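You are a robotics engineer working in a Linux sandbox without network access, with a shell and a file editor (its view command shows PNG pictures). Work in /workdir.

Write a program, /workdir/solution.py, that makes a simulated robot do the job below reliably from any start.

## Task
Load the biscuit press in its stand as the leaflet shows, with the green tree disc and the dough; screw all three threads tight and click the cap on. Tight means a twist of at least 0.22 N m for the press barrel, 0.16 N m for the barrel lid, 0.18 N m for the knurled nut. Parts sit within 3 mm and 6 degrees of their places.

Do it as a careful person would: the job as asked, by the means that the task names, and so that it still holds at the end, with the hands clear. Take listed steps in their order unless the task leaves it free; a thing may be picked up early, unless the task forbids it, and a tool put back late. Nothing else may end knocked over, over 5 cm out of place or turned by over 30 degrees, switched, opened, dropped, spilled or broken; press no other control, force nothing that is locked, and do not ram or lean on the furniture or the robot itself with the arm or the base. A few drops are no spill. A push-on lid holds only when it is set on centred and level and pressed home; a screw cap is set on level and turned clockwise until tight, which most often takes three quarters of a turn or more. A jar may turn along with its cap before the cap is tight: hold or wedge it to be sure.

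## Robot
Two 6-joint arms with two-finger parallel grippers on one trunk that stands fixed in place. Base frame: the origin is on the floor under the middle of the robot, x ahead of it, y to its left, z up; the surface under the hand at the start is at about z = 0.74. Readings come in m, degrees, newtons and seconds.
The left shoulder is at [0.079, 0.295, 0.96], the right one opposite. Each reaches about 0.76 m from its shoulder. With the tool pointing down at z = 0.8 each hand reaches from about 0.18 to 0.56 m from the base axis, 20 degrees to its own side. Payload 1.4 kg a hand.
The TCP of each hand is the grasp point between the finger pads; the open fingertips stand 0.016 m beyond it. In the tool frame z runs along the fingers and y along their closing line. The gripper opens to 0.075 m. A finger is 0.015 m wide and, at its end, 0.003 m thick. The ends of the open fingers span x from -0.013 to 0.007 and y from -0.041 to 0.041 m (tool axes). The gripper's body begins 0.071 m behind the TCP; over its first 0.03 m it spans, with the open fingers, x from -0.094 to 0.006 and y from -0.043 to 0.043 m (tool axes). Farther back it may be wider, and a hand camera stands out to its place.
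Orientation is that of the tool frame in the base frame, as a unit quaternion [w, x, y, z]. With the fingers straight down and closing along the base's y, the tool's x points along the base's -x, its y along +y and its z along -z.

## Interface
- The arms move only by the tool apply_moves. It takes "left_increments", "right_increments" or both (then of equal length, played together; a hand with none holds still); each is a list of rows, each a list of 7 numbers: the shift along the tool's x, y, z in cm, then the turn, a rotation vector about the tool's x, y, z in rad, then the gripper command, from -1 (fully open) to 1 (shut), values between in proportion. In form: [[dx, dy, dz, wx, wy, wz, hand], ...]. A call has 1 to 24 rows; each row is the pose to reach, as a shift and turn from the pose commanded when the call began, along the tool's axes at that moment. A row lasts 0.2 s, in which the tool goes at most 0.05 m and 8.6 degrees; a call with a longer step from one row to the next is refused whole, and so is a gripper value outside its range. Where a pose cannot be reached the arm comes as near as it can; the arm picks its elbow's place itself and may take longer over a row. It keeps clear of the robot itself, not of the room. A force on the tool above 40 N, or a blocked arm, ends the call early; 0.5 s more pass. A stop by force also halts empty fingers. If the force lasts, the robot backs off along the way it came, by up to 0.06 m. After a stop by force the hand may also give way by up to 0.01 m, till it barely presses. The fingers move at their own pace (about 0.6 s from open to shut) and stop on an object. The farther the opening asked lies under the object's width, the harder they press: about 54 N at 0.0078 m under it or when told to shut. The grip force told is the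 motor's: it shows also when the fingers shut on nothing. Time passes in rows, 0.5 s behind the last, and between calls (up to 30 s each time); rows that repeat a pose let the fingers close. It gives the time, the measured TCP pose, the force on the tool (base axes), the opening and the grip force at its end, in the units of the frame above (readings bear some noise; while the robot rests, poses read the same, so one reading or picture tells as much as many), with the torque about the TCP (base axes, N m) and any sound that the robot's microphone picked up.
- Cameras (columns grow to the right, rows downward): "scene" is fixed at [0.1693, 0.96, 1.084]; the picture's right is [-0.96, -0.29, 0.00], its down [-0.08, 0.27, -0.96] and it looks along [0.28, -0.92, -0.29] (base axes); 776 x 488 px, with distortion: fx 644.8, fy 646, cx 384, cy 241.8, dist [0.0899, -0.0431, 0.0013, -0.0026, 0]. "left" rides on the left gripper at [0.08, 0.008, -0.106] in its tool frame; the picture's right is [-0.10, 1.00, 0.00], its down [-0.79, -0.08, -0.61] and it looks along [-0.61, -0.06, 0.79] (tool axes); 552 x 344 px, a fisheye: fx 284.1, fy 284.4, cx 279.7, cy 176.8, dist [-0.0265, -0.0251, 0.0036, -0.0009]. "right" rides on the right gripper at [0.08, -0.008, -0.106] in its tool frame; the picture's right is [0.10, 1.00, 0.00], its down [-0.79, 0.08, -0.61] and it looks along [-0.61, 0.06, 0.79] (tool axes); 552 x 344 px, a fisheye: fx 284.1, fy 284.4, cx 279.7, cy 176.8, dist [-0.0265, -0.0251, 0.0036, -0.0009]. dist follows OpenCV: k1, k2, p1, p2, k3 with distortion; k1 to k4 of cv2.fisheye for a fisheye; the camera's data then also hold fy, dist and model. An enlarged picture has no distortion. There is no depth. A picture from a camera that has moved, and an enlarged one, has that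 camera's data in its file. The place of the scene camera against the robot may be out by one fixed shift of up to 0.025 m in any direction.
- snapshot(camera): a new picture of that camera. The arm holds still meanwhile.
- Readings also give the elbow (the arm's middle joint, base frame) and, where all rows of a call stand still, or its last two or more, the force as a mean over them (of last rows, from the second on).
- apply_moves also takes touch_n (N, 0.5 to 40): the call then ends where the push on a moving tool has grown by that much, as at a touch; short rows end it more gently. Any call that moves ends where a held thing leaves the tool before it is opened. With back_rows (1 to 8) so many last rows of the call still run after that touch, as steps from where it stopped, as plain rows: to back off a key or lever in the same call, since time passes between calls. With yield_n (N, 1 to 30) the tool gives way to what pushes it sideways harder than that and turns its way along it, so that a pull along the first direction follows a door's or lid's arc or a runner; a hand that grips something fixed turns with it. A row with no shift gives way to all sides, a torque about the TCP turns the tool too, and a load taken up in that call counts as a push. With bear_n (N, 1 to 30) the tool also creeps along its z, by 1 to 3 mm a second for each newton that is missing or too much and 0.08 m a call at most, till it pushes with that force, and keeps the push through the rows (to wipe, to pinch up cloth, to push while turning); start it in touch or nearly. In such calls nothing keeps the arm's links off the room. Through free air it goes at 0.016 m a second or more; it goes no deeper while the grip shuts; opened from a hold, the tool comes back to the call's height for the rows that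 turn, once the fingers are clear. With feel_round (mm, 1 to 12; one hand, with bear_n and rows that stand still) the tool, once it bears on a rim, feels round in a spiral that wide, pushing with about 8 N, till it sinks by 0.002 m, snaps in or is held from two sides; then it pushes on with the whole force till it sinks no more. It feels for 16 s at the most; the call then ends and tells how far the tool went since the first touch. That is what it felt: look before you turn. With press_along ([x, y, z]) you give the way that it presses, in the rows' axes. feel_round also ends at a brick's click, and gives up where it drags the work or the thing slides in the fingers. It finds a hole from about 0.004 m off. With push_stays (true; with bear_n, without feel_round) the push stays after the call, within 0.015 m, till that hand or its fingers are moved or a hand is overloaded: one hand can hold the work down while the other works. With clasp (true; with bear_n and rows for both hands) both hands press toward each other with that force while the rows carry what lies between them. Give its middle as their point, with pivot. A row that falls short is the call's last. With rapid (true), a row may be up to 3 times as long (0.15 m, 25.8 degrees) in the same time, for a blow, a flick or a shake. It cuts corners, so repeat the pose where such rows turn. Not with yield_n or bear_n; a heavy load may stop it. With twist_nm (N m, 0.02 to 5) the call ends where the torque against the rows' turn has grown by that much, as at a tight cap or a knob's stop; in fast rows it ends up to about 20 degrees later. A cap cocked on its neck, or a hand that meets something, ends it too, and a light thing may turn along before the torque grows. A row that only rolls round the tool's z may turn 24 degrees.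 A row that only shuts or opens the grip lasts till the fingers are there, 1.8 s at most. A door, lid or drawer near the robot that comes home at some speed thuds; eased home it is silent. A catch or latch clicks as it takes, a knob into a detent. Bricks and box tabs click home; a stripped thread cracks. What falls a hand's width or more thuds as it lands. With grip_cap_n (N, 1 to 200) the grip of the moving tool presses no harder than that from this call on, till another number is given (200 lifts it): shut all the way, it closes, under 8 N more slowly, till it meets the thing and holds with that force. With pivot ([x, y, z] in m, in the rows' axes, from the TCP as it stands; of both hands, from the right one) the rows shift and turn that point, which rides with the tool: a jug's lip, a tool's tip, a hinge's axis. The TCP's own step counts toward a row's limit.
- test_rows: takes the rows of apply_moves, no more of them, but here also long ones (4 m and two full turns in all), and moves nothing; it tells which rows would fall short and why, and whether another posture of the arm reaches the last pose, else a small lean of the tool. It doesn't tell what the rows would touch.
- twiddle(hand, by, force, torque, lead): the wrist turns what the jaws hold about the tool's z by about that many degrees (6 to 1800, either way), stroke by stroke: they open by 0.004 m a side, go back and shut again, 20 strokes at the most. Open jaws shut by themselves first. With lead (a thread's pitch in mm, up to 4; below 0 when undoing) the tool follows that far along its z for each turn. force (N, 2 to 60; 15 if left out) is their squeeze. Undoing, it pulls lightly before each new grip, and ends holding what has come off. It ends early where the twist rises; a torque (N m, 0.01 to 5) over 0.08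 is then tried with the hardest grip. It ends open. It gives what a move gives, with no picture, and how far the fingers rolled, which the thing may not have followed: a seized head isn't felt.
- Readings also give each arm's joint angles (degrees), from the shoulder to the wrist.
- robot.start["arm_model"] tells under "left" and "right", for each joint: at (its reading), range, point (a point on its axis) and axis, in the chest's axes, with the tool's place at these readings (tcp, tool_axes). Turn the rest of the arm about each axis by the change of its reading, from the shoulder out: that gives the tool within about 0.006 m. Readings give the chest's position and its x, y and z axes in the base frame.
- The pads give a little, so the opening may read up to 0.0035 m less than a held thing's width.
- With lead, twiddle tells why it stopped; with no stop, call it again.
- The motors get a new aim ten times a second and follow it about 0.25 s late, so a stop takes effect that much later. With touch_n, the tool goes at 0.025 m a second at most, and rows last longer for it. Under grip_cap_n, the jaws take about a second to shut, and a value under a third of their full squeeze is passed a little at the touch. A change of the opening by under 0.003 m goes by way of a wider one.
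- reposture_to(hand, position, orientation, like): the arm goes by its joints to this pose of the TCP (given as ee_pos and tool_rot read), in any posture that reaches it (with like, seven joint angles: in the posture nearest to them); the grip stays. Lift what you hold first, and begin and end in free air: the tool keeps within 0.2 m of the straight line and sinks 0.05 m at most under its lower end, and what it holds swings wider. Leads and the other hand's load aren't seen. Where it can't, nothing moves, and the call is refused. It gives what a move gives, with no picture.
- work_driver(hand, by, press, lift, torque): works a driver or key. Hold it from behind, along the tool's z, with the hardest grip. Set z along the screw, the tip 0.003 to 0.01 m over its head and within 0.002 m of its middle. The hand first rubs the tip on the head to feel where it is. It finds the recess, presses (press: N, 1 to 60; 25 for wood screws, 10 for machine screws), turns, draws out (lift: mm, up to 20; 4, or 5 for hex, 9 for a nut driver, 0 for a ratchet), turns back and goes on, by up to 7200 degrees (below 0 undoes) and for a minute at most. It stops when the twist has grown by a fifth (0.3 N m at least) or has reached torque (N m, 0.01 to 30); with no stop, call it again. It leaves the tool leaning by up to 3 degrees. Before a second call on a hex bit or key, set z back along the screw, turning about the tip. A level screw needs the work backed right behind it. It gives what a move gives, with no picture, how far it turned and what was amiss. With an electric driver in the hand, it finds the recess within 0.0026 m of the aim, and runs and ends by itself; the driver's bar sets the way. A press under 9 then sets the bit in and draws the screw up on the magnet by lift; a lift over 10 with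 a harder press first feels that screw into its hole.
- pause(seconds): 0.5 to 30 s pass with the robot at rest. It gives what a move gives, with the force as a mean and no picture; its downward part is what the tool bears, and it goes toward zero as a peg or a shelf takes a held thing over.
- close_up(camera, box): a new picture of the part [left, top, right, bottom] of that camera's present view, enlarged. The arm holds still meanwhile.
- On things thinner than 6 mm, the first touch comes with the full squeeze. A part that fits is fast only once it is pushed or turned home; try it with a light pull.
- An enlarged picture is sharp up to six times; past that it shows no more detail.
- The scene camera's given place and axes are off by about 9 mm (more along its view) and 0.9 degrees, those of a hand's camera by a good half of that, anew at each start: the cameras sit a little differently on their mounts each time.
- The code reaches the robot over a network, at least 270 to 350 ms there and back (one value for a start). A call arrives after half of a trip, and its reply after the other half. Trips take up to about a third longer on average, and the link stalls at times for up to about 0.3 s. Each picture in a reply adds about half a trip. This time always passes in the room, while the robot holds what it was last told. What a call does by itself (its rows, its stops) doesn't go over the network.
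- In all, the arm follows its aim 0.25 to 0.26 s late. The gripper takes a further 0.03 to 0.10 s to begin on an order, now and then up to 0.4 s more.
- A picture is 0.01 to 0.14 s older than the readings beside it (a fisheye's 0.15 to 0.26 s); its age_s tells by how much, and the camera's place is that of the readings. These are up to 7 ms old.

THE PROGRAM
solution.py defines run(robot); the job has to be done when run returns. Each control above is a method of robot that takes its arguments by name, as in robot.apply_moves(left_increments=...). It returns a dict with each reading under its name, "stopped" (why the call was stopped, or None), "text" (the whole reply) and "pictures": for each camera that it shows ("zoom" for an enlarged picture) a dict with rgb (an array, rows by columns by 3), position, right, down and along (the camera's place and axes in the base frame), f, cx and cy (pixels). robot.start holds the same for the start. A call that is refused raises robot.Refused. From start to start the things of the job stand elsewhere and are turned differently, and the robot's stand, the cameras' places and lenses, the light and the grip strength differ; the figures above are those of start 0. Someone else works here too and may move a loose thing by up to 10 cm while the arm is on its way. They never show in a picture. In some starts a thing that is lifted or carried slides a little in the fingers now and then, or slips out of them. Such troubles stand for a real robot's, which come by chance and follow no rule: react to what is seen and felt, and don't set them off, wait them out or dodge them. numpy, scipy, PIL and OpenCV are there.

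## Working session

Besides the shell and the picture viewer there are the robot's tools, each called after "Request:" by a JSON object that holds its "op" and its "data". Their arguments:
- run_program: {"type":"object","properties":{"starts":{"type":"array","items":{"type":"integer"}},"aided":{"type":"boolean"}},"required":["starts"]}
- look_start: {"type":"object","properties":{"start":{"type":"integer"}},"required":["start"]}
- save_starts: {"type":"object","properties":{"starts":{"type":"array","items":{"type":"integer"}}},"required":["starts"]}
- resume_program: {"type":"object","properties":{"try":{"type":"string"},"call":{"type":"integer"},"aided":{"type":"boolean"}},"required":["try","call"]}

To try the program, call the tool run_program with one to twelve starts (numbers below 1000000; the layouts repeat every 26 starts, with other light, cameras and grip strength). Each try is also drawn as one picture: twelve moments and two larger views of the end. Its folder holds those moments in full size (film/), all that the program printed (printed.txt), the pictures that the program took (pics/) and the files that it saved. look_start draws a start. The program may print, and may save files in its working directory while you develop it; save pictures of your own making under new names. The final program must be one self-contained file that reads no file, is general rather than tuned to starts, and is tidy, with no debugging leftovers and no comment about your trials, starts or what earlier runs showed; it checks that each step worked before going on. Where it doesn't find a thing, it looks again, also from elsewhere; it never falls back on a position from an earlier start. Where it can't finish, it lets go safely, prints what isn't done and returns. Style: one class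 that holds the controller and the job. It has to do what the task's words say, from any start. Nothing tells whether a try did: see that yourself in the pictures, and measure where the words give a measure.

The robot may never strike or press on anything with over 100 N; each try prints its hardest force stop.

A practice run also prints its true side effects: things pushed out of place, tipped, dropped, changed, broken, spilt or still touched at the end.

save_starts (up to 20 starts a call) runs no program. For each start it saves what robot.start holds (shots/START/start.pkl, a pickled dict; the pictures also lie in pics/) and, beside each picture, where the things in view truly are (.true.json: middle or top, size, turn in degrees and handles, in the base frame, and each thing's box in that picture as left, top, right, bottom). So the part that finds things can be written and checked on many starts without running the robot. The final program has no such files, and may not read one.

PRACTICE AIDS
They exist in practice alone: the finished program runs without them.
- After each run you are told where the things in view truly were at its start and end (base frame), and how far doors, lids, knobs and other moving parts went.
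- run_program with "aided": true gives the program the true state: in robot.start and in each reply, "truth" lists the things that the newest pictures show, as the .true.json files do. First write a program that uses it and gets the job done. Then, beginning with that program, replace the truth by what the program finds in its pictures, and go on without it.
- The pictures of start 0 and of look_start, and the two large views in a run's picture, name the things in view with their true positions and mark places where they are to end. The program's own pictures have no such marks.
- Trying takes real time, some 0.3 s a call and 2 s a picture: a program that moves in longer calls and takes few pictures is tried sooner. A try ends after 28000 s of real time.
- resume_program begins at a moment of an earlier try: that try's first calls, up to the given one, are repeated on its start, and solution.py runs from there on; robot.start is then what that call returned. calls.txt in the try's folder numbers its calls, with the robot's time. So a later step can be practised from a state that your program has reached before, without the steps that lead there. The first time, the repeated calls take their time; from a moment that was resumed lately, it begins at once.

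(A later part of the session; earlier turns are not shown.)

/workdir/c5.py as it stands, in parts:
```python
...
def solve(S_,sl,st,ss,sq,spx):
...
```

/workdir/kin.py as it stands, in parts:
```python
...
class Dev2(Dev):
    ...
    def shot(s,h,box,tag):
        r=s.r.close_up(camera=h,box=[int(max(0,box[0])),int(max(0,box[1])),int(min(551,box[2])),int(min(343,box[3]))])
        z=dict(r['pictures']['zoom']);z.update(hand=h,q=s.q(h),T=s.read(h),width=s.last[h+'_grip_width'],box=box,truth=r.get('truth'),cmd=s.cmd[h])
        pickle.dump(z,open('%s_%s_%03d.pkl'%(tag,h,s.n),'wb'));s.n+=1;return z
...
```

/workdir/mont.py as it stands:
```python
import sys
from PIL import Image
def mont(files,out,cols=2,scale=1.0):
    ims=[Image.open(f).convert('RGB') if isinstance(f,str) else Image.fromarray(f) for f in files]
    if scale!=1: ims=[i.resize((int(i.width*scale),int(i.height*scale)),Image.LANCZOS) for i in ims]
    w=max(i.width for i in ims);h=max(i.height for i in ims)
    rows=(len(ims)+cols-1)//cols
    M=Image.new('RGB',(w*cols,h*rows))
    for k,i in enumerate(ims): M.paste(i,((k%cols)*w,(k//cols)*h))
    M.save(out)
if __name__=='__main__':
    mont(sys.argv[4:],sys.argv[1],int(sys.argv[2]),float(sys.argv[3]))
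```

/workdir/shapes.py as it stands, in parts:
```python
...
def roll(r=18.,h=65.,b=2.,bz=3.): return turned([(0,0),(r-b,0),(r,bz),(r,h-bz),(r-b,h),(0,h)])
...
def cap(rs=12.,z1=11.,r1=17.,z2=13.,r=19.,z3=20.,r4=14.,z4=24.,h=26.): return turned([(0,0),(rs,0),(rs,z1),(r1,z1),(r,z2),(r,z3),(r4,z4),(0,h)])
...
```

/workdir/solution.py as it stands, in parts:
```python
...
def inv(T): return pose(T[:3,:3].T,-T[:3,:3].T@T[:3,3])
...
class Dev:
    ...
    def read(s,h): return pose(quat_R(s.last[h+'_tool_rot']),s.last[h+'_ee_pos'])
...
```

View /workdir/start0/pics/000_scene.png

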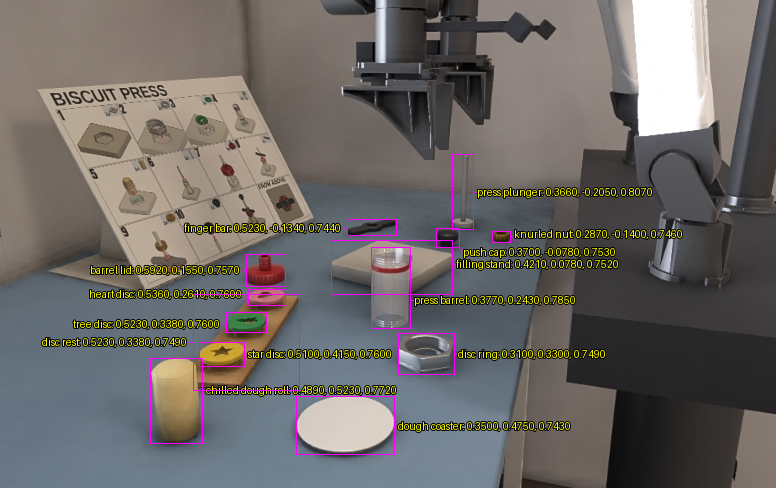

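View /workdir/v/leaf.png

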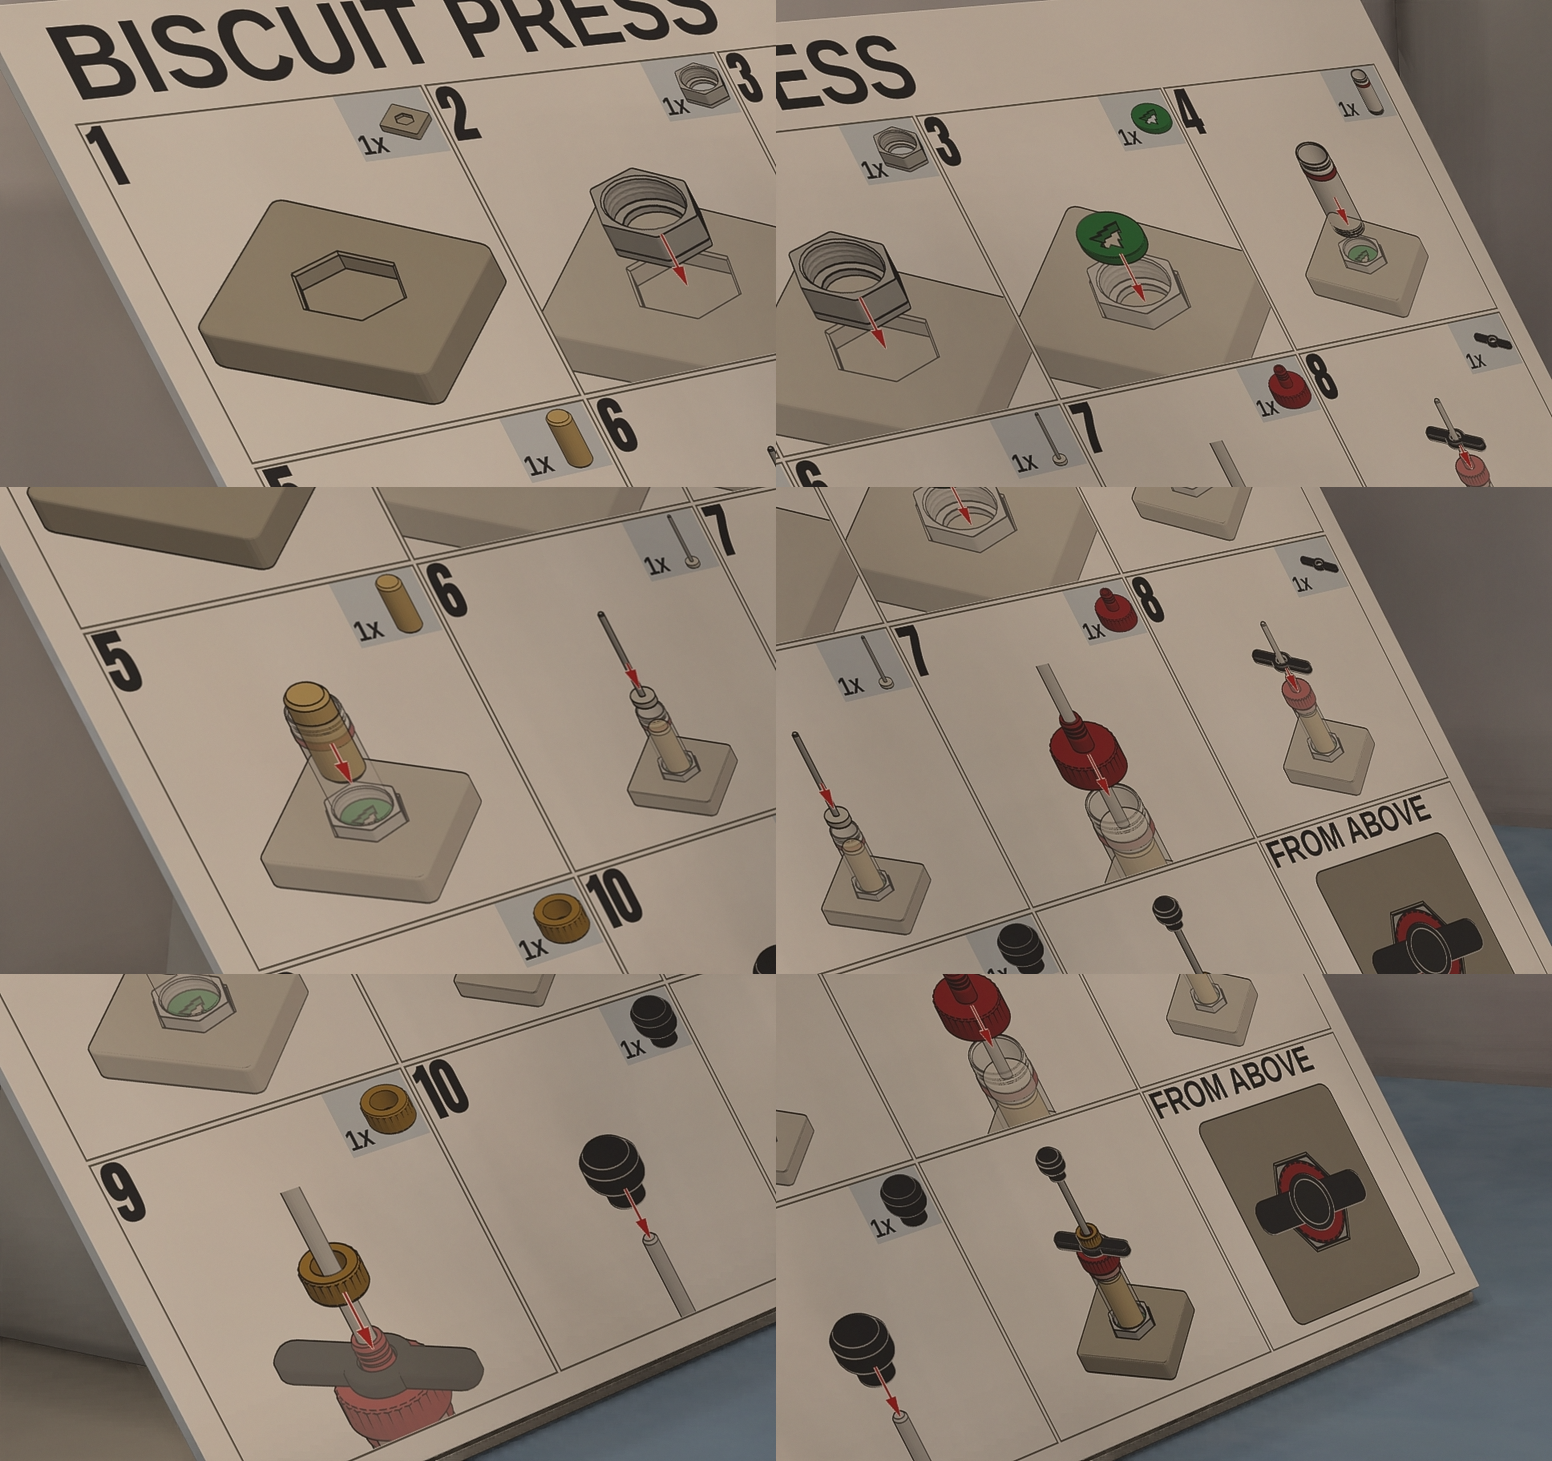

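View /workdir/v/a.png

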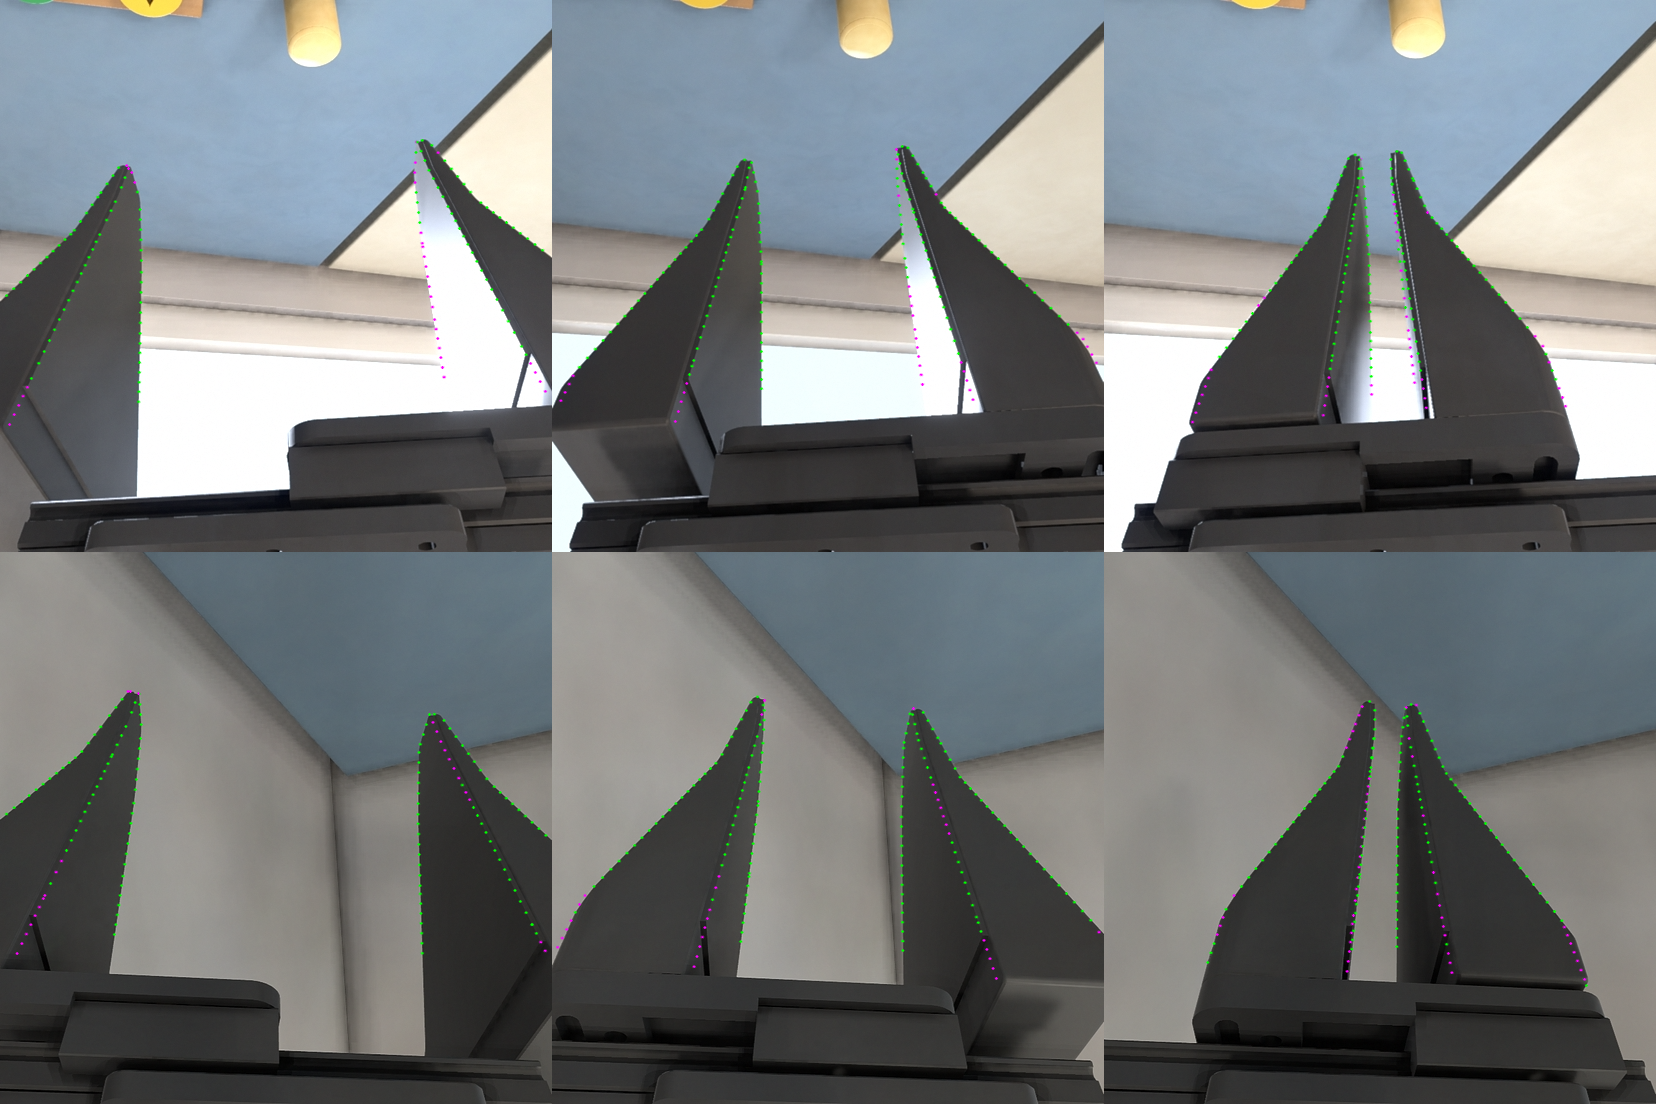

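```bash
mkdir -p /workdir/src /workdir/old && cd /workdir && cp solution.py old/collect.py && cat > src/a_geometry.py <<'EOF'
"""Loads the biscuit press: ring, tree disc, barrel, dough, plunger, lid, finger bar, nut and cap.

Every part has a small mesh whose edges are fitted to close-ups from the hand cameras. One Kalman
filter turns these fits into the places of the parts and the errors of both arms. One hand works
while the other watches from the side. Lengths are in metres unless said otherwise, angles in
radians, and poses are 4 x 4 matrices (or stacks of them).
"""
from itertools import product
from types import SimpleNamespace as Record

import cv2
import numpy as np
from numpy.linalg import inv, norm
from scipy.spatial.transform import Rotation

MM, DEG = 1e-3, np.pi / 180
X, Y, Z = range(3)
HANDS = ("left", "right")
OTHER = {"left": "right", "right": "left"}
SIDE = {"left": -1, "right": 1}
TABLE = 0.74


# ------------------------------------------------------------------------------------------ poses

def shift(x, y, z):
    offset = np.stack(np.broadcast_arrays(x, y, z), -1)
    pose = np.tile(np.eye(4), offset.shape[:-1] + (1, 1))
    pose[..., :3, 3] = offset
    return pose


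def rise(z):
    return shift(0, 0, z)


def turn(axis, angle):
    pose = np.tile(np.eye(4), np.shape(angle) + (1, 1))
    i, j = (axis + 1) % 3, (axis + 2) % 3
    pose[..., i, i] = pose[..., j, j] = np.cos(angle)
    pose[..., j, i], pose[..., i, j] = np.sin(angle), -np.sin(angle)
    return pose


def as_pose(step):
    """The pose for a shift and a rotation vector."""
    pose = shift(*step[:3])
    pose[:3, :3] = cv2.Rodrigues(np.array(step[3:], float))[0]
    return pose


def as_step(pose):
    """The shift and the rotation vector of a pose."""
    return np.concatenate([pose[..., :3, 3], Rotation.from_matrix(pose[..., :3, :3]).as_rotvec()], -1)


def apply(pose, points):
    return np.asarray(points) @ pose[:3, :3].T + pose[:3, 3]


def adjoint(pose):
    """Maps a small step in a pose's own axes to the same motion about the origin."""
    out = np.kron(np.eye(2), pose[:3, :3])
    out[:3, 3:] = np.cross(pose[:3, 3], pose[:3, :3].T).T
    return out


def wrap(angle, period=2 * np.pi):
    return (angle + period / 2) % period - period / 2


def heading(vector):
    return np.arctan2(vector[..., Y], vector[..., X])


def lean(pose):
    return np.arccos(np.clip(pose[..., Z, Z], -1, 1))


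def grid(*axes):
    return [values.ravel() for values in np.meshgrid(*axes, indexing="ij")]


# ------------------------------------------------------------------------------------------- arms

JOINT_AXES = (Z, Y, Y, Y, X, Z)
JOINT_ZEROS = np.array([0, 0, 0, 0, 90, 0]) * DEG
JOINT_LIMITS = np.array([[-100, -85, 22, -88, 8, -118], [125, 118, 172, 88, 172, 118]]) * DEG
LINKS = np.array([[20, 0, 0], [0, 0, 264], [-60, 0, 245], [0, 0, 74.1], [0, 0, 0], [44, 0, 166.2]]) * MM
PARKED = np.array([-15, -30, 115, 55, 90, 0]) * DEG
FULL_OPENING = 0.075
PAD = shift(0.5 * MM, 0, 9 * MM)
# Sections of a finger in mm: z, back edge, inner face and outer face. Its front is flat.
FINGER = np.array([[-62, -94, 3.9, 24.6], [-50.4, -64.5, 3.2, 23.7], [-11.7, -29.8, 0.83, 7.54],
                   [1.7, -17.7, 0, 5.13], [15.5, -5.25, 0, 2.64]])
FINGER_FRONT = 6.1


def shoulder(hand):
    return np.array([0.06, -0.3 * SIDE[hand], 0.96])


def joint_signs(hand):
    return np.array([SIDE[hand], 1, 1, 1, SIDE[hand], SIDE[hand]])


def frames(hand, joints, flaws=None):
    """The frames of the six joints and of the tool; flaws are small errors ahead of each joint."""
    angles = (joints - JOINT_ZEROS) * joint_signs(hand)
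    chain = [shift(*shoulder(hand))]
    for i, axis in enumerate(JOINT_AXES):
        if flaws is not None:
            chain[i] = chain[i] @ flaws[i]
        chain.append(chain[i] @ turn(axis, angles[..., i]) @ shift(*LINKS[i]))
    return chain


def solve_joints(hand, tool):
    """Inverse kinematics. A pose out of reach gives a stretched elbow, which is past its limit."""
    wrist = (tool @ np.append(-LINKS[5], 1))[..., :3] - shoulder(hand)
    swing = heading(wrist)
    local = turn(Z, -swing) @ tool
    pitch = np.arctan2(local[..., X, Z], local[..., Z, Z])
    out = norm(wrist[..., :2], axis=-1) - LINKS[0, X] - LINKS[3, Z] * np.sin(pitch)
    up = wrist[..., Z] - LINKS[3, Z] * np.cos(pitch)
    upper, fore = norm(LINKS[1:3], axis=1)
    bend = np.arccos(np.clip((out ** 2 + up ** 2 - upper ** 2 - fore ** 2) / (2 * upper * fore), -1, 1))
    lift = np.arctan2(out, up) - np.arctan2(fore * np.sin(bend), upper + fore * np.cos(bend))
    elbow = bend - np.arctan2(LINKS[2, X], LINKS[2, Z])
    angles = [swing, lift, elbow, wrap(pitch - lift - elbow), -np.arcsin(np.clip(local[..., Y, Z], -1, 1)),
              np.arctan2(local[..., Y, X], local[..., Y, Y])]
    return np.stack(angles, -1) * joint_signs(hand) + JOINT_ZEROS


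def joint_room(joints):
    """How far the nearest joint is from its limit."""
    return np.minimum(joints - JOINT_LIMITS[0], JOINT_LIMITS[1] - joints).min(-1)


def gravity_loads(hand, joints):
    """A rough torque of the arm's own weight on each joint."""
    chain = frames(hand, joints)
    masses = [(2, chain[2], 1.2), (3, chain[3], 0.8), (4, chain[4], 0.5), (6, chain[6] @ shift(-0.044, 0, -0.1), 1)]
    loads = np.zeros(np.shape(joints))
    for (i, axis), (link, frame, mass) in product(enumerate(JOINT_AXES), masses):
        if link > i:
            moment = np.cross(frame[..., :3, 3] - chain[i][..., :3, 3], [0, 0, -9.8 * mass])
            loads[..., i] += (moment * chain[i][..., :3, axis]).sum(-1)
    return loads * joint_signs(hand)


def grip_pose(azimuth, pitch, height):
    """The tool in a part's frame, its pads on the part's axis and its fingers pitched from upright."""
    return rise(height) @ turn(Z, azimuth) @ turn(Y, np.pi - pitch) @ inv(PAD)


def hand_balls(opening):
    """Balls (x, y, z, radius) that cover the gripper and its camera, in the tool's frame."""
    balls = []
    for z in (14, 8, 0, -10, -22, -35, -48, -60):
        back, inner, outer = (np.interp(z, FINGER[:, 0], FINGER[:, k]) for k in (1, 2, 3))
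        radius = (outer - inner) / 2
        for x, side in product(np.linspace(back + radius, FINGER_FRONT - radius, 2 if z > 5 else 4), (-1, 1)):
            balls.append([x, side * (opening / MM / 2 + inner + radius), z, radius])
    balls += [[x, y, -72, 8] for x, y in product(range(-86, 0, 14), (-10, 0, 10))]
    balls += [[x, y, -86, 20] for x, y in product((-74, -44, -14), (-32, 0, 32))]
    balls += [[-44, 0, z, 40] for z in (-115, -145, -175)]
    balls += [[15, 0, -119, 14], [50, 0, -119, 16], [89, -8, -118, 17], [89, 8, -118, 17]]
    return np.array(balls) * MM


def arm_balls(chain, tool_balls):
    """Centres and radii of the balls that cover an arm with these frames."""
    forearm = np.array([[0, 0, z, 38] for z in range(-240, 1, 40)]) * MM
    wrist = np.array([[-35, 0, -37, 36], [-45, 0, 0, 40]]) * MM
    groups = ((chain[3], forearm), (chain[4], wrist), (chain[6], tool_balls))
    centres = [balls[:, :3] @ np.swapaxes(frame[..., :3, :3], -1, -2) + frame[..., None, :3, 3]
               for frame, balls in groups]
    return np.concatenate(centres, -2), np.concatenate([balls[:, 3] for _, balls in groups])


def arm_solids(chain):
    """Roomy solids round an arm that stands still."""
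    return [(chain[2], post(60, -300, 55)), (chain[3], post(55, -290, 50)),
            (chain[4] @ shift(-0.025, 0, 0), block(70, 50, -80, 45, 40)),
            (chain[6] @ shift(-0.044, 0, 0), block(60, 72, -170, -40, 20)),
            (chain[6] @ shift(-0.02, 0, 0), block(36, 62, -40, 25, 10)),
            (chain[6] @ shift(0.055, 0, 0), block(62, 30, -145, -92, 10))]


# ----------------------------------------------------------------------------------------- solids

def block(half_x, half_y, bottom, top, corner=1):
    """An upright block with rounded corners, given in mm."""
    return np.array([half_x, half_y, bottom, top, corner]) * MM


def post(radius, bottom, top):
    return block(radius, radius, bottom, top, radius)


def clearance(centres, radii, solids):
    """The least gap between each set of balls and the table or any of the placed solids."""
    centres = centres.astype(np.float32)
    gap = centres[..., Z] - TABLE
    for pose, solid in solids:
        half_x, half_y, bottom, top, corner = solid.tolist()
        local = apply(inv(pose).astype(np.float32), centres.reshape(-1, 3)).T
        x, y = np.abs(local[X]) - half_x + corner, np.abs(local[Y]) - half_y + corner
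        side = np.sqrt(np.maximum(x, 0) ** 2 + np.maximum(y, 0) ** 2) + np.minimum(np.maximum(x, y), 0) - corner
        up = np.abs(local[Z] - (bottom + top) / 2) - (top - bottom) / 2
        away = np.sqrt(np.maximum(side, 0) ** 2 + np.maximum(up, 0) ** 2) + np.minimum(np.maximum(side, up), 0)
        gap = np.minimum(gap, away.reshape(gap.shape))
    return (gap - radii).min(-1)


EOF
cat > /tmp/t.py <<'EOF'
exec(open('/workdir/src/a_geometry.py').read())
import pickle,glob
np.set_printoptions(suppress=True,linewidth=200,precision=2)
E=[];Q=[]
for f in glob.glob('/workdir/runs/00[78]*/*_*.pkl'):
    z=pickle.load(open(f,'rb'));E.append(as_step(inv(frames(z['hand'],z['q'])[6])@z['T']));Q.append(solve_joints(z['hand'],z['T'])-z['q'])
E=np.array(E)*np.r_[[1e3]*3,[57.3]*3];print(E.mean(0),E.std(0));Q=np.array(Q)/DEG;print(Q.mean(0),Q.std(0))
print(len(hand_balls(.05)))
import json
for s in range(40):
    if s==27: continue
    st=pickle.load(open(f'/workdir/shots/{s}/start.pkl','rb'))
    if s<6: print([ (solve_joints(h,frames(h,np.array(st[h+'_joint angles'])[[0,1,3,4,5,6]]*DEG)[6])/DEG,st[h+'_ee_pos']) for h in HANDS])
print(frames('left',PARKED)[6])
EOF
python3 /tmp/t.py; python3 c7.py 2>&1 | tail -30
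```

```text
[ 0.    0.    0.01 -0.   -0.   -0.01] [0.26 0.25 0.21 0.06 0.06 0.07]
[-0.   -0.    0.   -0.01 -0.    0.  ] [0.04 0.07 0.11 0.09 0.05 0.07]
93
[(array([14.1, 10.6, 96.6, 72.6, 89.8, 14.2]), [0.3268, 0.221, 0.9638]), (array([34.7, 21.9, 82. , 76.1, 90.2, 34.5]), [0.3215, -0.0899, 0.9643])]
[(array([17.4, 15.1, 91. , 73.8, 89.8, 17.4]), [0.3417, 0.1975, 0.964]), (array([-31.9,   4.6,  96.5,  78.5,  90.7, -31.7]), [0.2653, -0.4569, 0.9948])]
[(array([35.1, 22.6, 80.8, 76.2, 89.6, 34.9]), [0.3224, 0.0832, 0.9651]), (array([19.9, 18.7, 86.4, 74.9, 89.5, 19.7]), [0.3514, -0.1775, 0.9637])]
[(array([-30. ,   5.2,  91.3,  83.2,  90.7, -29.8]), [0.2707, 0.4491, 1.0144]), (array([17.1, 14.8, 91.7, 74.3, 89.7, 17. ]), [0.3373, -0.2003, 0.964])]
[(array([27. ,  9.1, 84.7, 85.5, 89.6, 26.8]), [0.2943, 0.1573, 1.0238]), (array([-24.4,   6.5, 101.8,  71.6,  90.6, -24.1]), [0.29, -0.4263, 0.9621])]
[(array([-36.5,   5.1,  90.9,  83.8,  90.6, -36. ]), [0.2518, 0.4759, 1.017]), (array([29.2, 12.4, 94.3, 72.9, 89.6, 29.2]), [0.3035, -0.1381, 0.9644])]
[[-0.74 -0.26  0.62  0.3 ]
 [-0.2   0.97  0.17  0.36]
 [-0.64  0.   -0.77  1.06]
 [ 0.    0.    0.    1.  ]]
ring 5
{'a': 28.0, 'c0': 0.13, 'z0': 2.44, 'ct': -0.01, 'rb': 23.41, 'c': 1.31, 'cz': 1.1, 'zl': 4.14, 'rl': 19.11, 'h': 17.82} [0.48 0.52 0.49 0.47 0.65]
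  scale [0.987 1.    1.01  0.991]
disc 7
{'r': 22.5, 'h': 5.14, 'b': 0.65} [0.68 0.67 0.09 0.72 0.69 0.71 0.81]
  scale [0.99  1.005 1.007 1.012 0.998 1.   ]
roll 2
{'r': 18.0, 'h': 67.04, 'b': 2.77, 'bz': 2.87} [0.72 0.72]
  scale [1.003 0.982]
barrel 10
{'r': 22.0, 'ri': 20.0, 'h': 89.27, 'rb': 22.56, 'z0': 64.55, 'z1': 70.53} [0.45 0.55 0.4  0.52 0.61 0.44 0.4  0.43 0.48 0.57]
  scale [0.991 1.042 1.022 1.04  1.047 1.034 0.984 0.996 0.98 ]
lid 11
{'r': 27.3, 'h1': 12.68, 'b': 0.87, 'h2': 14.55, 'rn': 8.78, 'h': 34.94, 'bn': 1.07, 'rh': 5.3, 'b0': -0.14} [0.83 0.84 0.63 0.8  0.85 0.47 0.79 0.85 0.73 0.84 0.75]
  scale [1.004 1.003 0.999 1.003 0.999 1.004 0.999 1.003 1.004 1.004]
plunger 7
{'r': 19.4, 'h1': 13.64, 'b': 1.72, 'b0': 3.99, 'rr': 4.97, 'h': 138.18, 'c': 1.35, 'cz': 3.16} [0.68 0.82 0.61 0.79 0.78 0.73 0.62]
  scale [1.012 0.986 0.996 0.992 0.996 0.996]
bar 7
{'L': 55.0, 'w': 10.78, 'rc': 8.97, 'R': 18.77, 'h': 7.25, 'b': 0.31, 'rh': 9.54} [0.61 0.68 0.75 0.87 0.84 0.81 0.5 ]
  scale [0.999 0.996 0.997 0.999 1.    0.997]
nut 6
{'r': 15.8, 'h': 11.11, 'b': 0.87, 'rh': 9.18} [0.59 0.7  0.58 0.63 0.69 0.69]
  scale [1.031 1.015 1.026 1.021 1.028 1.024]
cap 16
{'rs': 11.86, 'z1': 11.92, 'r1': 17.85, 'z2': 14.26, 'r': 19.0, 'z3': 22.25, 'r4': 15.0, 'z4': 26.38, 'h': 26.0} [0.8  0.79 0.72 0.63 0.53 0.77 0.75 0.78 0.67 0.53 0.78 0.72 0.78 0.79 0.8  0.65]
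  scale [0.997 0.996 0.998 0.985 0.995 0.999 0.992 0.994 0.996 0.999 0.996 0.992 0.991 0.987 0.985]
```

```bash
cd /workdir && cat > src/b_shapes.py <<'EOF'
# ----------------------------------------------------------------------- shapes, all given in mm

AROUND = np.arange(48) * 2 * np.pi / 48


def circle(radius, z):
    return np.c_[radius * np.cos(AROUND), radius * np.sin(AROUND), np.full(len(AROUND), z)]


def hexagon(apothem, z):
    return circle(apothem / np.cos(AROUND % (np.pi / 3) - np.pi / 6), z)


def mirrored(quarter, z):
    half = np.r_[quarter, quarter[::-1] * [-1, 1]]
    return np.c_[np.r_[half, -half], np.full(2 * len(half), z)]


def arc(x, y, radius, first, last, count):
    angles = np.linspace(first, last, count)
    return np.c_[x + radius * np.cos(angles), y + radius * np.sin(angles)]


def oblong(half_x, half_y, corner, z):
    return mirrored(arc(half_x - corner, half_y - corner, corner, 0, np.pi / 2, 12), z)


def bar_outline(inset, z):
    end = arc(46, 1.9, 9 - inset, 0, np.pi / 2, 6)
    return mirrored(np.r_[end, arc(0, 0, 18.9 - inset, np.arcsin((10.9 - inset) / (18.9 - inset)), 1.48, 6)], z)


def loft(rings, creases=(), opaque=True):
    """A mesh through the rings. Its edges show as outlines, at sharp corners and at the creases."""
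    points = np.array(rings) * MM
    count, size = points.shape[:2]
    points = points.reshape(-1, 3)
    here = np.arange(count * size).reshape(count, size)
    ahead = np.roll(here, -1, 1)
    normals = np.cross(points[ahead[1:]] - points[here[:-1]], points[here[1:]] - points[ahead[:-1]])
    normals /= norm(normals, axis=2, keepdims=True) + 1e-15
    level = np.abs(normals[..., Z]).min(1) > 0.9999
    normals[level] = np.sign(normals[level].sum(1, keepdims=True)) * [0, 0, 1]
    one = np.r_[normals[:-1], np.roll(normals, 1, 1)].reshape(-1, 3)
    other = np.r_[normals[1:], normals].reshape(-1, 3)
    sharp = (one * other).sum(1) < 0.6
    sharp[:(count - 2) * size] = np.repeat(np.isin(np.arange(1, count - 1), creases), size)
    edges = np.c_[np.r_[here[1:-1], here[:-1]].ravel(), np.r_[ahead[1:-1], here[1:]].ravel()]
    faces = np.c_[np.r_[here[:-1], here[:-1]].ravel(), np.r_[ahead[:-1], ahead[1:]].ravel(),
                  np.r_[ahead[1:], here[1:]].ravel()]
    return Record(edges=points[edges], one=one, other=other, sharp=sharp, faces=points[faces if opaque else faces[:0]])


def lathe(profile, creases=(), opaque=True):
    return loft([circle(radius, z) for radius, z in profile], creases, opaque)


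def puck(radius, height, bevel):
    return lathe([(0, 0), (radius - bevel, 0), (radius, bevel), (radius, height - bevel), (radius - bevel, height),
                  (0, height)])


def tapered_box(sections):
    """A mesh through rectangles, each given as (x0, x1, y0, y1, z)."""
    rings = [np.array([[x1, y0, z], [x1, y1, z], [x0, y1, z], [x0, y0, z]]) for x0, x1, y0, y1, z in sections]
    return loft([np.tile(rings[0].mean(0), (4, 1)), *rings, np.tile(rings[-1].mean(0), (4, 1))])


def joined(*meshes):
    return Record(**{key: np.concatenate([vars(mesh)[key] for mesh in meshes]) for key in vars(meshes[0])})


def fingers_mesh(opening):
    half = opening / MM / 2
    return joined(*(tapered_box([(back, FINGER_FRONT, *sorted([side * (half + inner), side * (half + outer)]), z)
                                 for z, back, inner, outer in FINGER]) for side in (-1, 1)))


PALM = tapered_box([(-94, 6, -43, 43, -100), (-94, 6, -70, 70, -58)])
DISC = puck(22.5, 5, 0.6)
MESHES = {
    "stand": loft([circle(0, 0), oblong(64.7, 64.7, 4.9, 0), oblong(68, 68, 8.2, 3.3), oblong(68, 68, 8.2, 22.1),
                   oblong(67.4, 67.4, 7.6, 23.4), oblong(66.1, 66.1, 6.3, 24), circle(45, 24), hexagon(30.05, 24),
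                   hexagon(28.67, 22.2), hexagon(28.67, 14), circle(0, 14)], creases=(7, 8, 9)),
    "ring": loft([circle(19, 4), circle(19, 0), hexagon(27.3, 0), hexagon(28, 2.4), hexagon(28, 18), circle(24.7, 18),
                  circle(23.4, 16.9), circle(23.4, 4), circle(19, 4), circle(19, 0)], creases=(4, 5, 6, 8)),
    "disc": DISC, "heart": DISC, "star": DISC,
    "barrel": joined(lathe([(22.3, 71), (22.8, 71), (22.8, 77), (22.3, 77)], creases=(1, 2)),
                     lathe([(20, 0), (22.3, 0), (22.3, 90), (20, 90)], opaque=False)),
    "dough": puck(18, 65, 2.7),
    "plunger": lathe([(0, 0), (18.4, 0), (19.4, 1), (19.4, 8), (18.9, 8.5), (4.95, 8.5), (4.95, 133), (3.6, 135),
                      (0, 135)]),
    "lid": lathe([(0, 0), (27.35, 0), (27.35, 12.8), (26.4, 14.7), (8.8, 14.7), (8.8, 34), (7.8, 35), (5.4, 35),
                  (5.4, 15), (0, 15)], creases=(7,)),
    "bar": loft([circle(9.5, 9), circle(9.5, 0), bar_outline(1, 0), bar_outline(0, 1.5), bar_outline(0, 7.5),
                 bar_outline(1, 9), circle(9.5, 9), circle(9.5, 0)], creases=(6,)),
    "nut": lathe([(9.4, 12), (9.4, 0), (15.3, 0), (16.2, 1), (16.2, 11), (15.3, 12), (9.4, 12), (9.4, 0)],
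                 creases=(5, 6)),
    "cap": lathe([(0, 0), (11.9, 0), (11.9, 11.9), (17.8, 11.9), (18.9, 14.2), (18.9, 22), (15, 26), (0, 26)]),
    "coaster": puck(44, 6, 1),
}
SOLIDS = {
    "stand": [block(68, 68, 0, 24, 8)], "ring": [post(29, 0, 18)],
    "disc": [post(22.5, 0, 5)], "heart": [post(22.5, -18, 5)], "star": [post(22.5, -18, 5)],
    "barrel": [post(22.8, 0, 90)], "dough": [post(18, 0, 65)], "plunger": [post(19.4, 0, 9), post(5, 0, 135)],
    "lid": [post(27.4, 0, 15), post(8.8, 0, 35)], "bar": [post(19, 0, 9), block(55, 11, 0, 9, 9)],
    "nut": [post(16.2, 0, 12)], "cap": [post(12, 0, 12), post(19, 12, 26)], "coaster": [post(44, 0, 6)],
    "leaflet": [block(210, 97, 0, 265)],
}
ROBOT_BODY = [(np.eye(4), block(160, 450, 790, 900)), (np.eye(4), post(80, 0, 1600))]
HEIGHT = {name: max(solid[3] for solid in solids) for name, solids in SOLIDS.items()}
RADIUS = {name: norm(mesh.edges - [0, 0, HEIGHT[name] / 2], axis=2).max() for name, mesh in MESHES.items()}


EOF
cat > src/c_edges.py <<'EOF'
# ----------------------------------------------------------------------- fitting meshes to edges

def project(points, shot):
    return points[..., :2] / points[..., 2:] * shot.focal + shot.centre


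def fisheye(points, lens):
    off_axis = norm(points[..., :2], axis=-1, keepdims=True) + 1e-9
    angle = np.arctan2(off_axis, points[..., 2:])
    bent = angle * np.polyval([*lens["dist"][::-1], 1], np.minimum(angle, 1.3) ** 2)
    return points[..., :2] / off_axis * bent * [lens["f"], lens["fy"]] + [lens["cx"], lens["cy"]]


def shadow_cones(mesh, pose):
    """For each face turned to the camera, the planes round the space that it hides."""
    corners = apply(pose, mesh.faces)
    planes = np.cross(corners[:, [1, 2, 0]], corners[:, [2, 0, 1]])
    volume = (planes[:, 0] * corners[:, 0]).sum(1)
    facing = volume < -1e-14
    return (planes[facing] / volume[facing, None, None]).transpose(1, 0, 2).astype(np.float32)


def hidden(points, cones):
    a, b, c = cones @ points.T.astype(np.float32)
    return ((a >= 0) & (b >= 0) & (c >= 0) & (a + b + c > 1 + 0.7 * MM / points[:, Z])).any(0)


def outline(mesh, pose, shot, blockers=None, count=260):
    """Points along the edges of a mesh that show in a shot, with their pixels and outward normals."""
    to_eye = inv(pose)[:3, 3] - mesh.edges[:, 0]
    one, other = (to_eye * mesh.one).sum(1) > 0, (to_eye * mesh.other).sum(1) > 0
    shown = np.flatnonzero((one != other) | (one & mesh.sharp))
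    ends = apply(pose, mesh.edges[shown])
    ends[..., Z] = np.maximum(ends[..., Z], 0.02)
    along = np.diff(project(ends, shot), axis=1)[:, 0]
    length = norm(along, axis=1) + 1e-9
    total = np.cumsum(length)
    marks = np.arange(0.5, total[-1], max(2, total[-1] / count))
    k = np.searchsorted(total, marks)
    share = ((total[k] - marks) / length[k])[:, None]
    points = ends[k, 0] * share + ends[k, 1] * (1 - share)
    pixels = project(points, shot)
    normals = along[k, ::-1] * [1, -1] / length[k, None]
    outward = project(points + 1e-4 * (mesh.one + mesh.other)[shown[k]] @ pose[:3, :3].T, shot) - pixels
    normals[(outward * normals).sum(1) < 0] *= -1
    aside = np.c_[normals, np.zeros(len(k))] * points[:, 2:] / shot.focal
    seen = ((pixels > 4) & (pixels < np.array(shot.image.shape[1::-1]) - 5)).all(1)
    seen[seen] = ~hidden((points + 0.4 * aside)[seen], shadow_cones(mesh, pose))
    for offset in (-3, 3) if blockers is not None else ():
        seen[seen] = ~hidden((points + offset * aside)[seen], blockers)
    return Record(points=apply(inv(pose), points[seen]), pixels=pixels[seen], normals=normals[seen])


def edge_peaks(image, line, reach):
    """Offsets and strengths of the four best edges across each point of an outline."""
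    pitch = 0.5 if reach < 8 else 1
    offsets = np.arange(-reach - 1, reach + 1.01, pitch)
    profile = 0
    for slide in (-1.5, 0, 1.5):
        start = line.pixels + slide * line.normals[:, ::-1] * [1, -1]
        pixels = (start[:, None] + offsets[:, None] * line.normals[:, None]).astype(np.float32)
        profile += cv2.remap(image, pixels, None, cv2.INTER_CUBIC, borderMode=cv2.BORDER_REPLICATE) / 3
    slope = norm(profile[:, 2:] - profile[:, :-2], axis=2) / (2 * pitch)
    before, middle, after = slope[:, :-2], slope[:, 1:-1], slope[:, 2:]
    strength = np.where((middle >= before) & (middle > after), middle, 0)
    place = offsets[2:-2] + pitch / 2 * (before - after) / np.minimum(before - 2 * middle + after, -1e-6)
    best = np.argsort(-strength, 1)[:, :4]
    return np.take_along_axis(place, best, 1), np.take_along_axis(strength, best, 1)


def edge_maps(shot, cell):
    """Coarse maps of how well an edge runs in each of eight directions."""
    if cell not in shot.maps:
        smooth = cv2.GaussianBlur(shot.image, (0, 0), 1)
        dx, dy = cv2.Sobel(smooth, -1, 1, 0) / 8, cv2.Sobel(smooth, -1, 0, 1) / 8
        xx, yy, xy = (dx * dx).sum(2), (dy * dy).sum(2), (dx * dy).sum(2)
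        power = xx + yy + 1e-6
        shot.maps[cell] = []
        for angle in np.arange(8, dtype=np.float32) * np.pi / 4:
            match = np.clip(((xx - yy) * np.cos(angle) + 2 * xy * np.sin(angle)) / power, 0, 1)
            score = cv2.dilate(match * match * match * power / (power + 36), np.ones((2 * cell + 1,) * 2))
            shot.maps[cell].append(cv2.GaussianBlur(score, (0, 0), 0.7 * cell)[::cell, ::cell].copy())
    return shot.maps[cell]


def best_swing(line, shot, reach):
    """The turn about the camera, up to so many pixels, that lays an outline best on the edges."""
    cell = 4
    cells = int(reach / cell) + 1
    size = 2 * cells + 1
    votes = np.zeros((size, size), np.float32)
    direction = np.round(heading(line.normals) / (np.pi / 8)).astype(int) % 8
    for k, score in enumerate(edge_maps(shot, cell)):
        score = np.pad(score, cells + 1)
        for x, y in np.round(line.pixels[direction == k] / cell).astype(int) + 1:
            votes += score[y:y + size, x:x + size]
    slide = (np.array(np.unravel_index(votes.argmax(), votes.shape))[::-1] - cells) * cell
    a, b = (np.append(line.pixels.mean(0) + offset - shot.centre, shot.focal) for offset in (0, slide))
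    return as_pose([0, 0, 0, *np.cross(a, b) / norm(a) / norm(b)])


def fit_edges(mesh, expected, spread, shot, blockers=None, start=None):
    """Fits a mesh near its expected pose in the camera's frame; spread is that pose's covariance."""
    prior = inv(spread)
    pose = expected if start is None else start
    fit = Record(pose=pose, score=0, line=outline(mesh, pose, shot, blockers))
    if len(fit.line.points) < 25:
        return fit
    slopes = pixel_slopes(fit.line, pose, shot)
    doubt = 3.5 * np.sqrt((slopes @ spread * slopes).sum(1).max())
    if doubt > 12 and start is None:
        pose = best_swing(fit.line, shot, min(doubt, 250)) @ pose
    for reach in (16, 8, 4, 3) if doubt > 8 else (8, 4, 3):
        line = outline(mesh, pose, shot, blockers)
        if len(line.points) < 25:
            return fit
        places, strength = edge_peaks(shot.image, line, reach)
        quality = strength ** 2 / (strength ** 2 + 16) * np.sqrt(strength / (strength.max(1, keepdims=True) + 1e-6))
        for width in reach * np.array([0.7, 0.5, 0.35, 0.25, 0.2, 0.2]):
            moved = ((project(apply(pose, line.points), shot) - line.pixels) * line.normals).sum(1)
            misses = places - moved[:, None]
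            weights = quality / (1 + (misses / width) ** 2) ** 2
            chosen = np.arange(len(moved)), weights.argmax(1)
            slopes = pixel_slopes(line, pose, shot)
            weighted = slopes.T * weights[chosen] * 0.2 / width ** 2
            pull = weighted @ misses[chosen] - prior @ as_step(inv(expected) @ pose)
            pose = pose @ as_pose(np.linalg.solve(weighted @ slopes + prior, pull))
    step = as_step(inv(expected) @ pose)
    return Record(pose=pose, score=weights[chosen].mean(), line=line, weights=weights[chosen], step=step,
                  information=weighted @ slopes, surprise=step @ prior @ step)


def pixel_slopes(line, pose, shot):
    """How far each outline point moves along its normal, in pixels, for a small step of the pose."""
    points = apply(pose, line.points)
    slope = np.c_[line.normals, -(line.normals * points[:, :2]).sum(1) / points[:, Z]] * shot.focal / points[:, 2:]
    slope = slope @ pose[:3, :3]
    return np.c_[slope, np.cross(line.points, slope)]


EOF
python3 - <<'EOF'
import json,glob
import numpy as np
for s in range(26):
    T={}
    for k in (s,s+26):
        for f in glob.glob(f'/workdir/shots/{k}/pics/*.true.json'):
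            for t in json.load(open(f))['things']: T.setdefault(t['name'],t)
    L=T.get('biscuit press leaflet');d=T.get('chilled dough roll')
    print(s,len(T),T['filling stand']['centre'][:2],L and (L['centre'],L['size'],L['yaw'],L['tilt']),d and (d['centre'],d['yaw'],d['tilt']))
EOF
```

```text
0 14 [0.421, 0.078] None ([0.489, 0.523, 0.772], -20.0, 0)
1 14 [0.392, 0.04] None ([0.353, 0.415, 0.758], -146.0, 90)
2 14 [0.559, -0.082] None ([0.283, 0.298, 0.778], -143.0, 0)
3 14 [0.465, -0.032] None ([0.459, 0.359, 0.778], 121.0, 0)
4 14 [0.499, 0.074] None ([0.272, 0.086, 0.772], -119.0, 0)
5 14 [0.354, 0.041] None ([0.361, 0.265, 0.772], -111.0, 0)
6 14 [0.467, 0.117] None ([0.459, 0.338, 0.772], -53.0, 0)
7 14 [0.507, -0.034] None ([0.353, 0.26, 0.772], 164.0, 0)
8 14 [0.52, -0.003] None ([0.307, 0.224, 0.772], -54.0, 0)
9 15 [0.373, 0.029] ([0.714, -0.011, 0.873], [0.42, 0.193, 0.265], -104.0, 0) ([0.204, 0.443, 0.772], -57.0, 0)
10 14 [0.475, -0.027] None ([0.311, 0.208, 0.772], -26.0, 0)
11 14 [0.444, 0.018] None ([0.426, 0.222, 0.772], -67.0, 0)
12 15 [0.527, 0.046] ([0.644, 0.32, 0.873], [0.42, 0.193, 0.265], -48.0, 0) ([0.36, -0.042, 0.772], 122.0, 0)
13 14 [0.426, 0.029] None ([0.276, 0.268, 0.772], -7.0, 0)
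14 11 [0.423, 0.158] None ([0.362, 0.535, 0.772], -143.0, 0)
15 14 [0.324, 0.039] None ([0.383, 0.52, 0.772], -127.0, 0)
16 14 [0.4, 0.029] None ([0.387, 0.514, 0.772], -31.0, 0)
17 13 [0.524, -0.142] None ([0.326, 0.335, 0.772], -170.0, 0)
18 14 [0.362, 0.1] None ([0.313, 0.284, 0.772], 35.0, 0)
19 13 [0.388, 0.042] None ([0.439, 0.451, 0.758], -30.0, 90)
20 14 [0.459, -0.099] None ([0.493, 0.33, 0.772], 112.0, 0)
21 14 [0.6, -0.064] None ([0.656, 0.157, 0.772], 101.0, 0)
22 14 [0.405, -0.061] None ([0.338, 0.324, 0.772], 160.0, 0)
23 15 [0.387, 0.12] ([0.66, 0.213, 0.873], [0.42, 0.193, 0.265], -99.0, 0) ([0.316, 0.297, 0.758], 39.0, 90)
24 14 [0.634, 0.028] None ([0.531, 0.445, 0.772], 172.0, 0)
25 14 [0.543, 0.035] None ([0.386, 0.261, 0.772], -76.0, 0)
```

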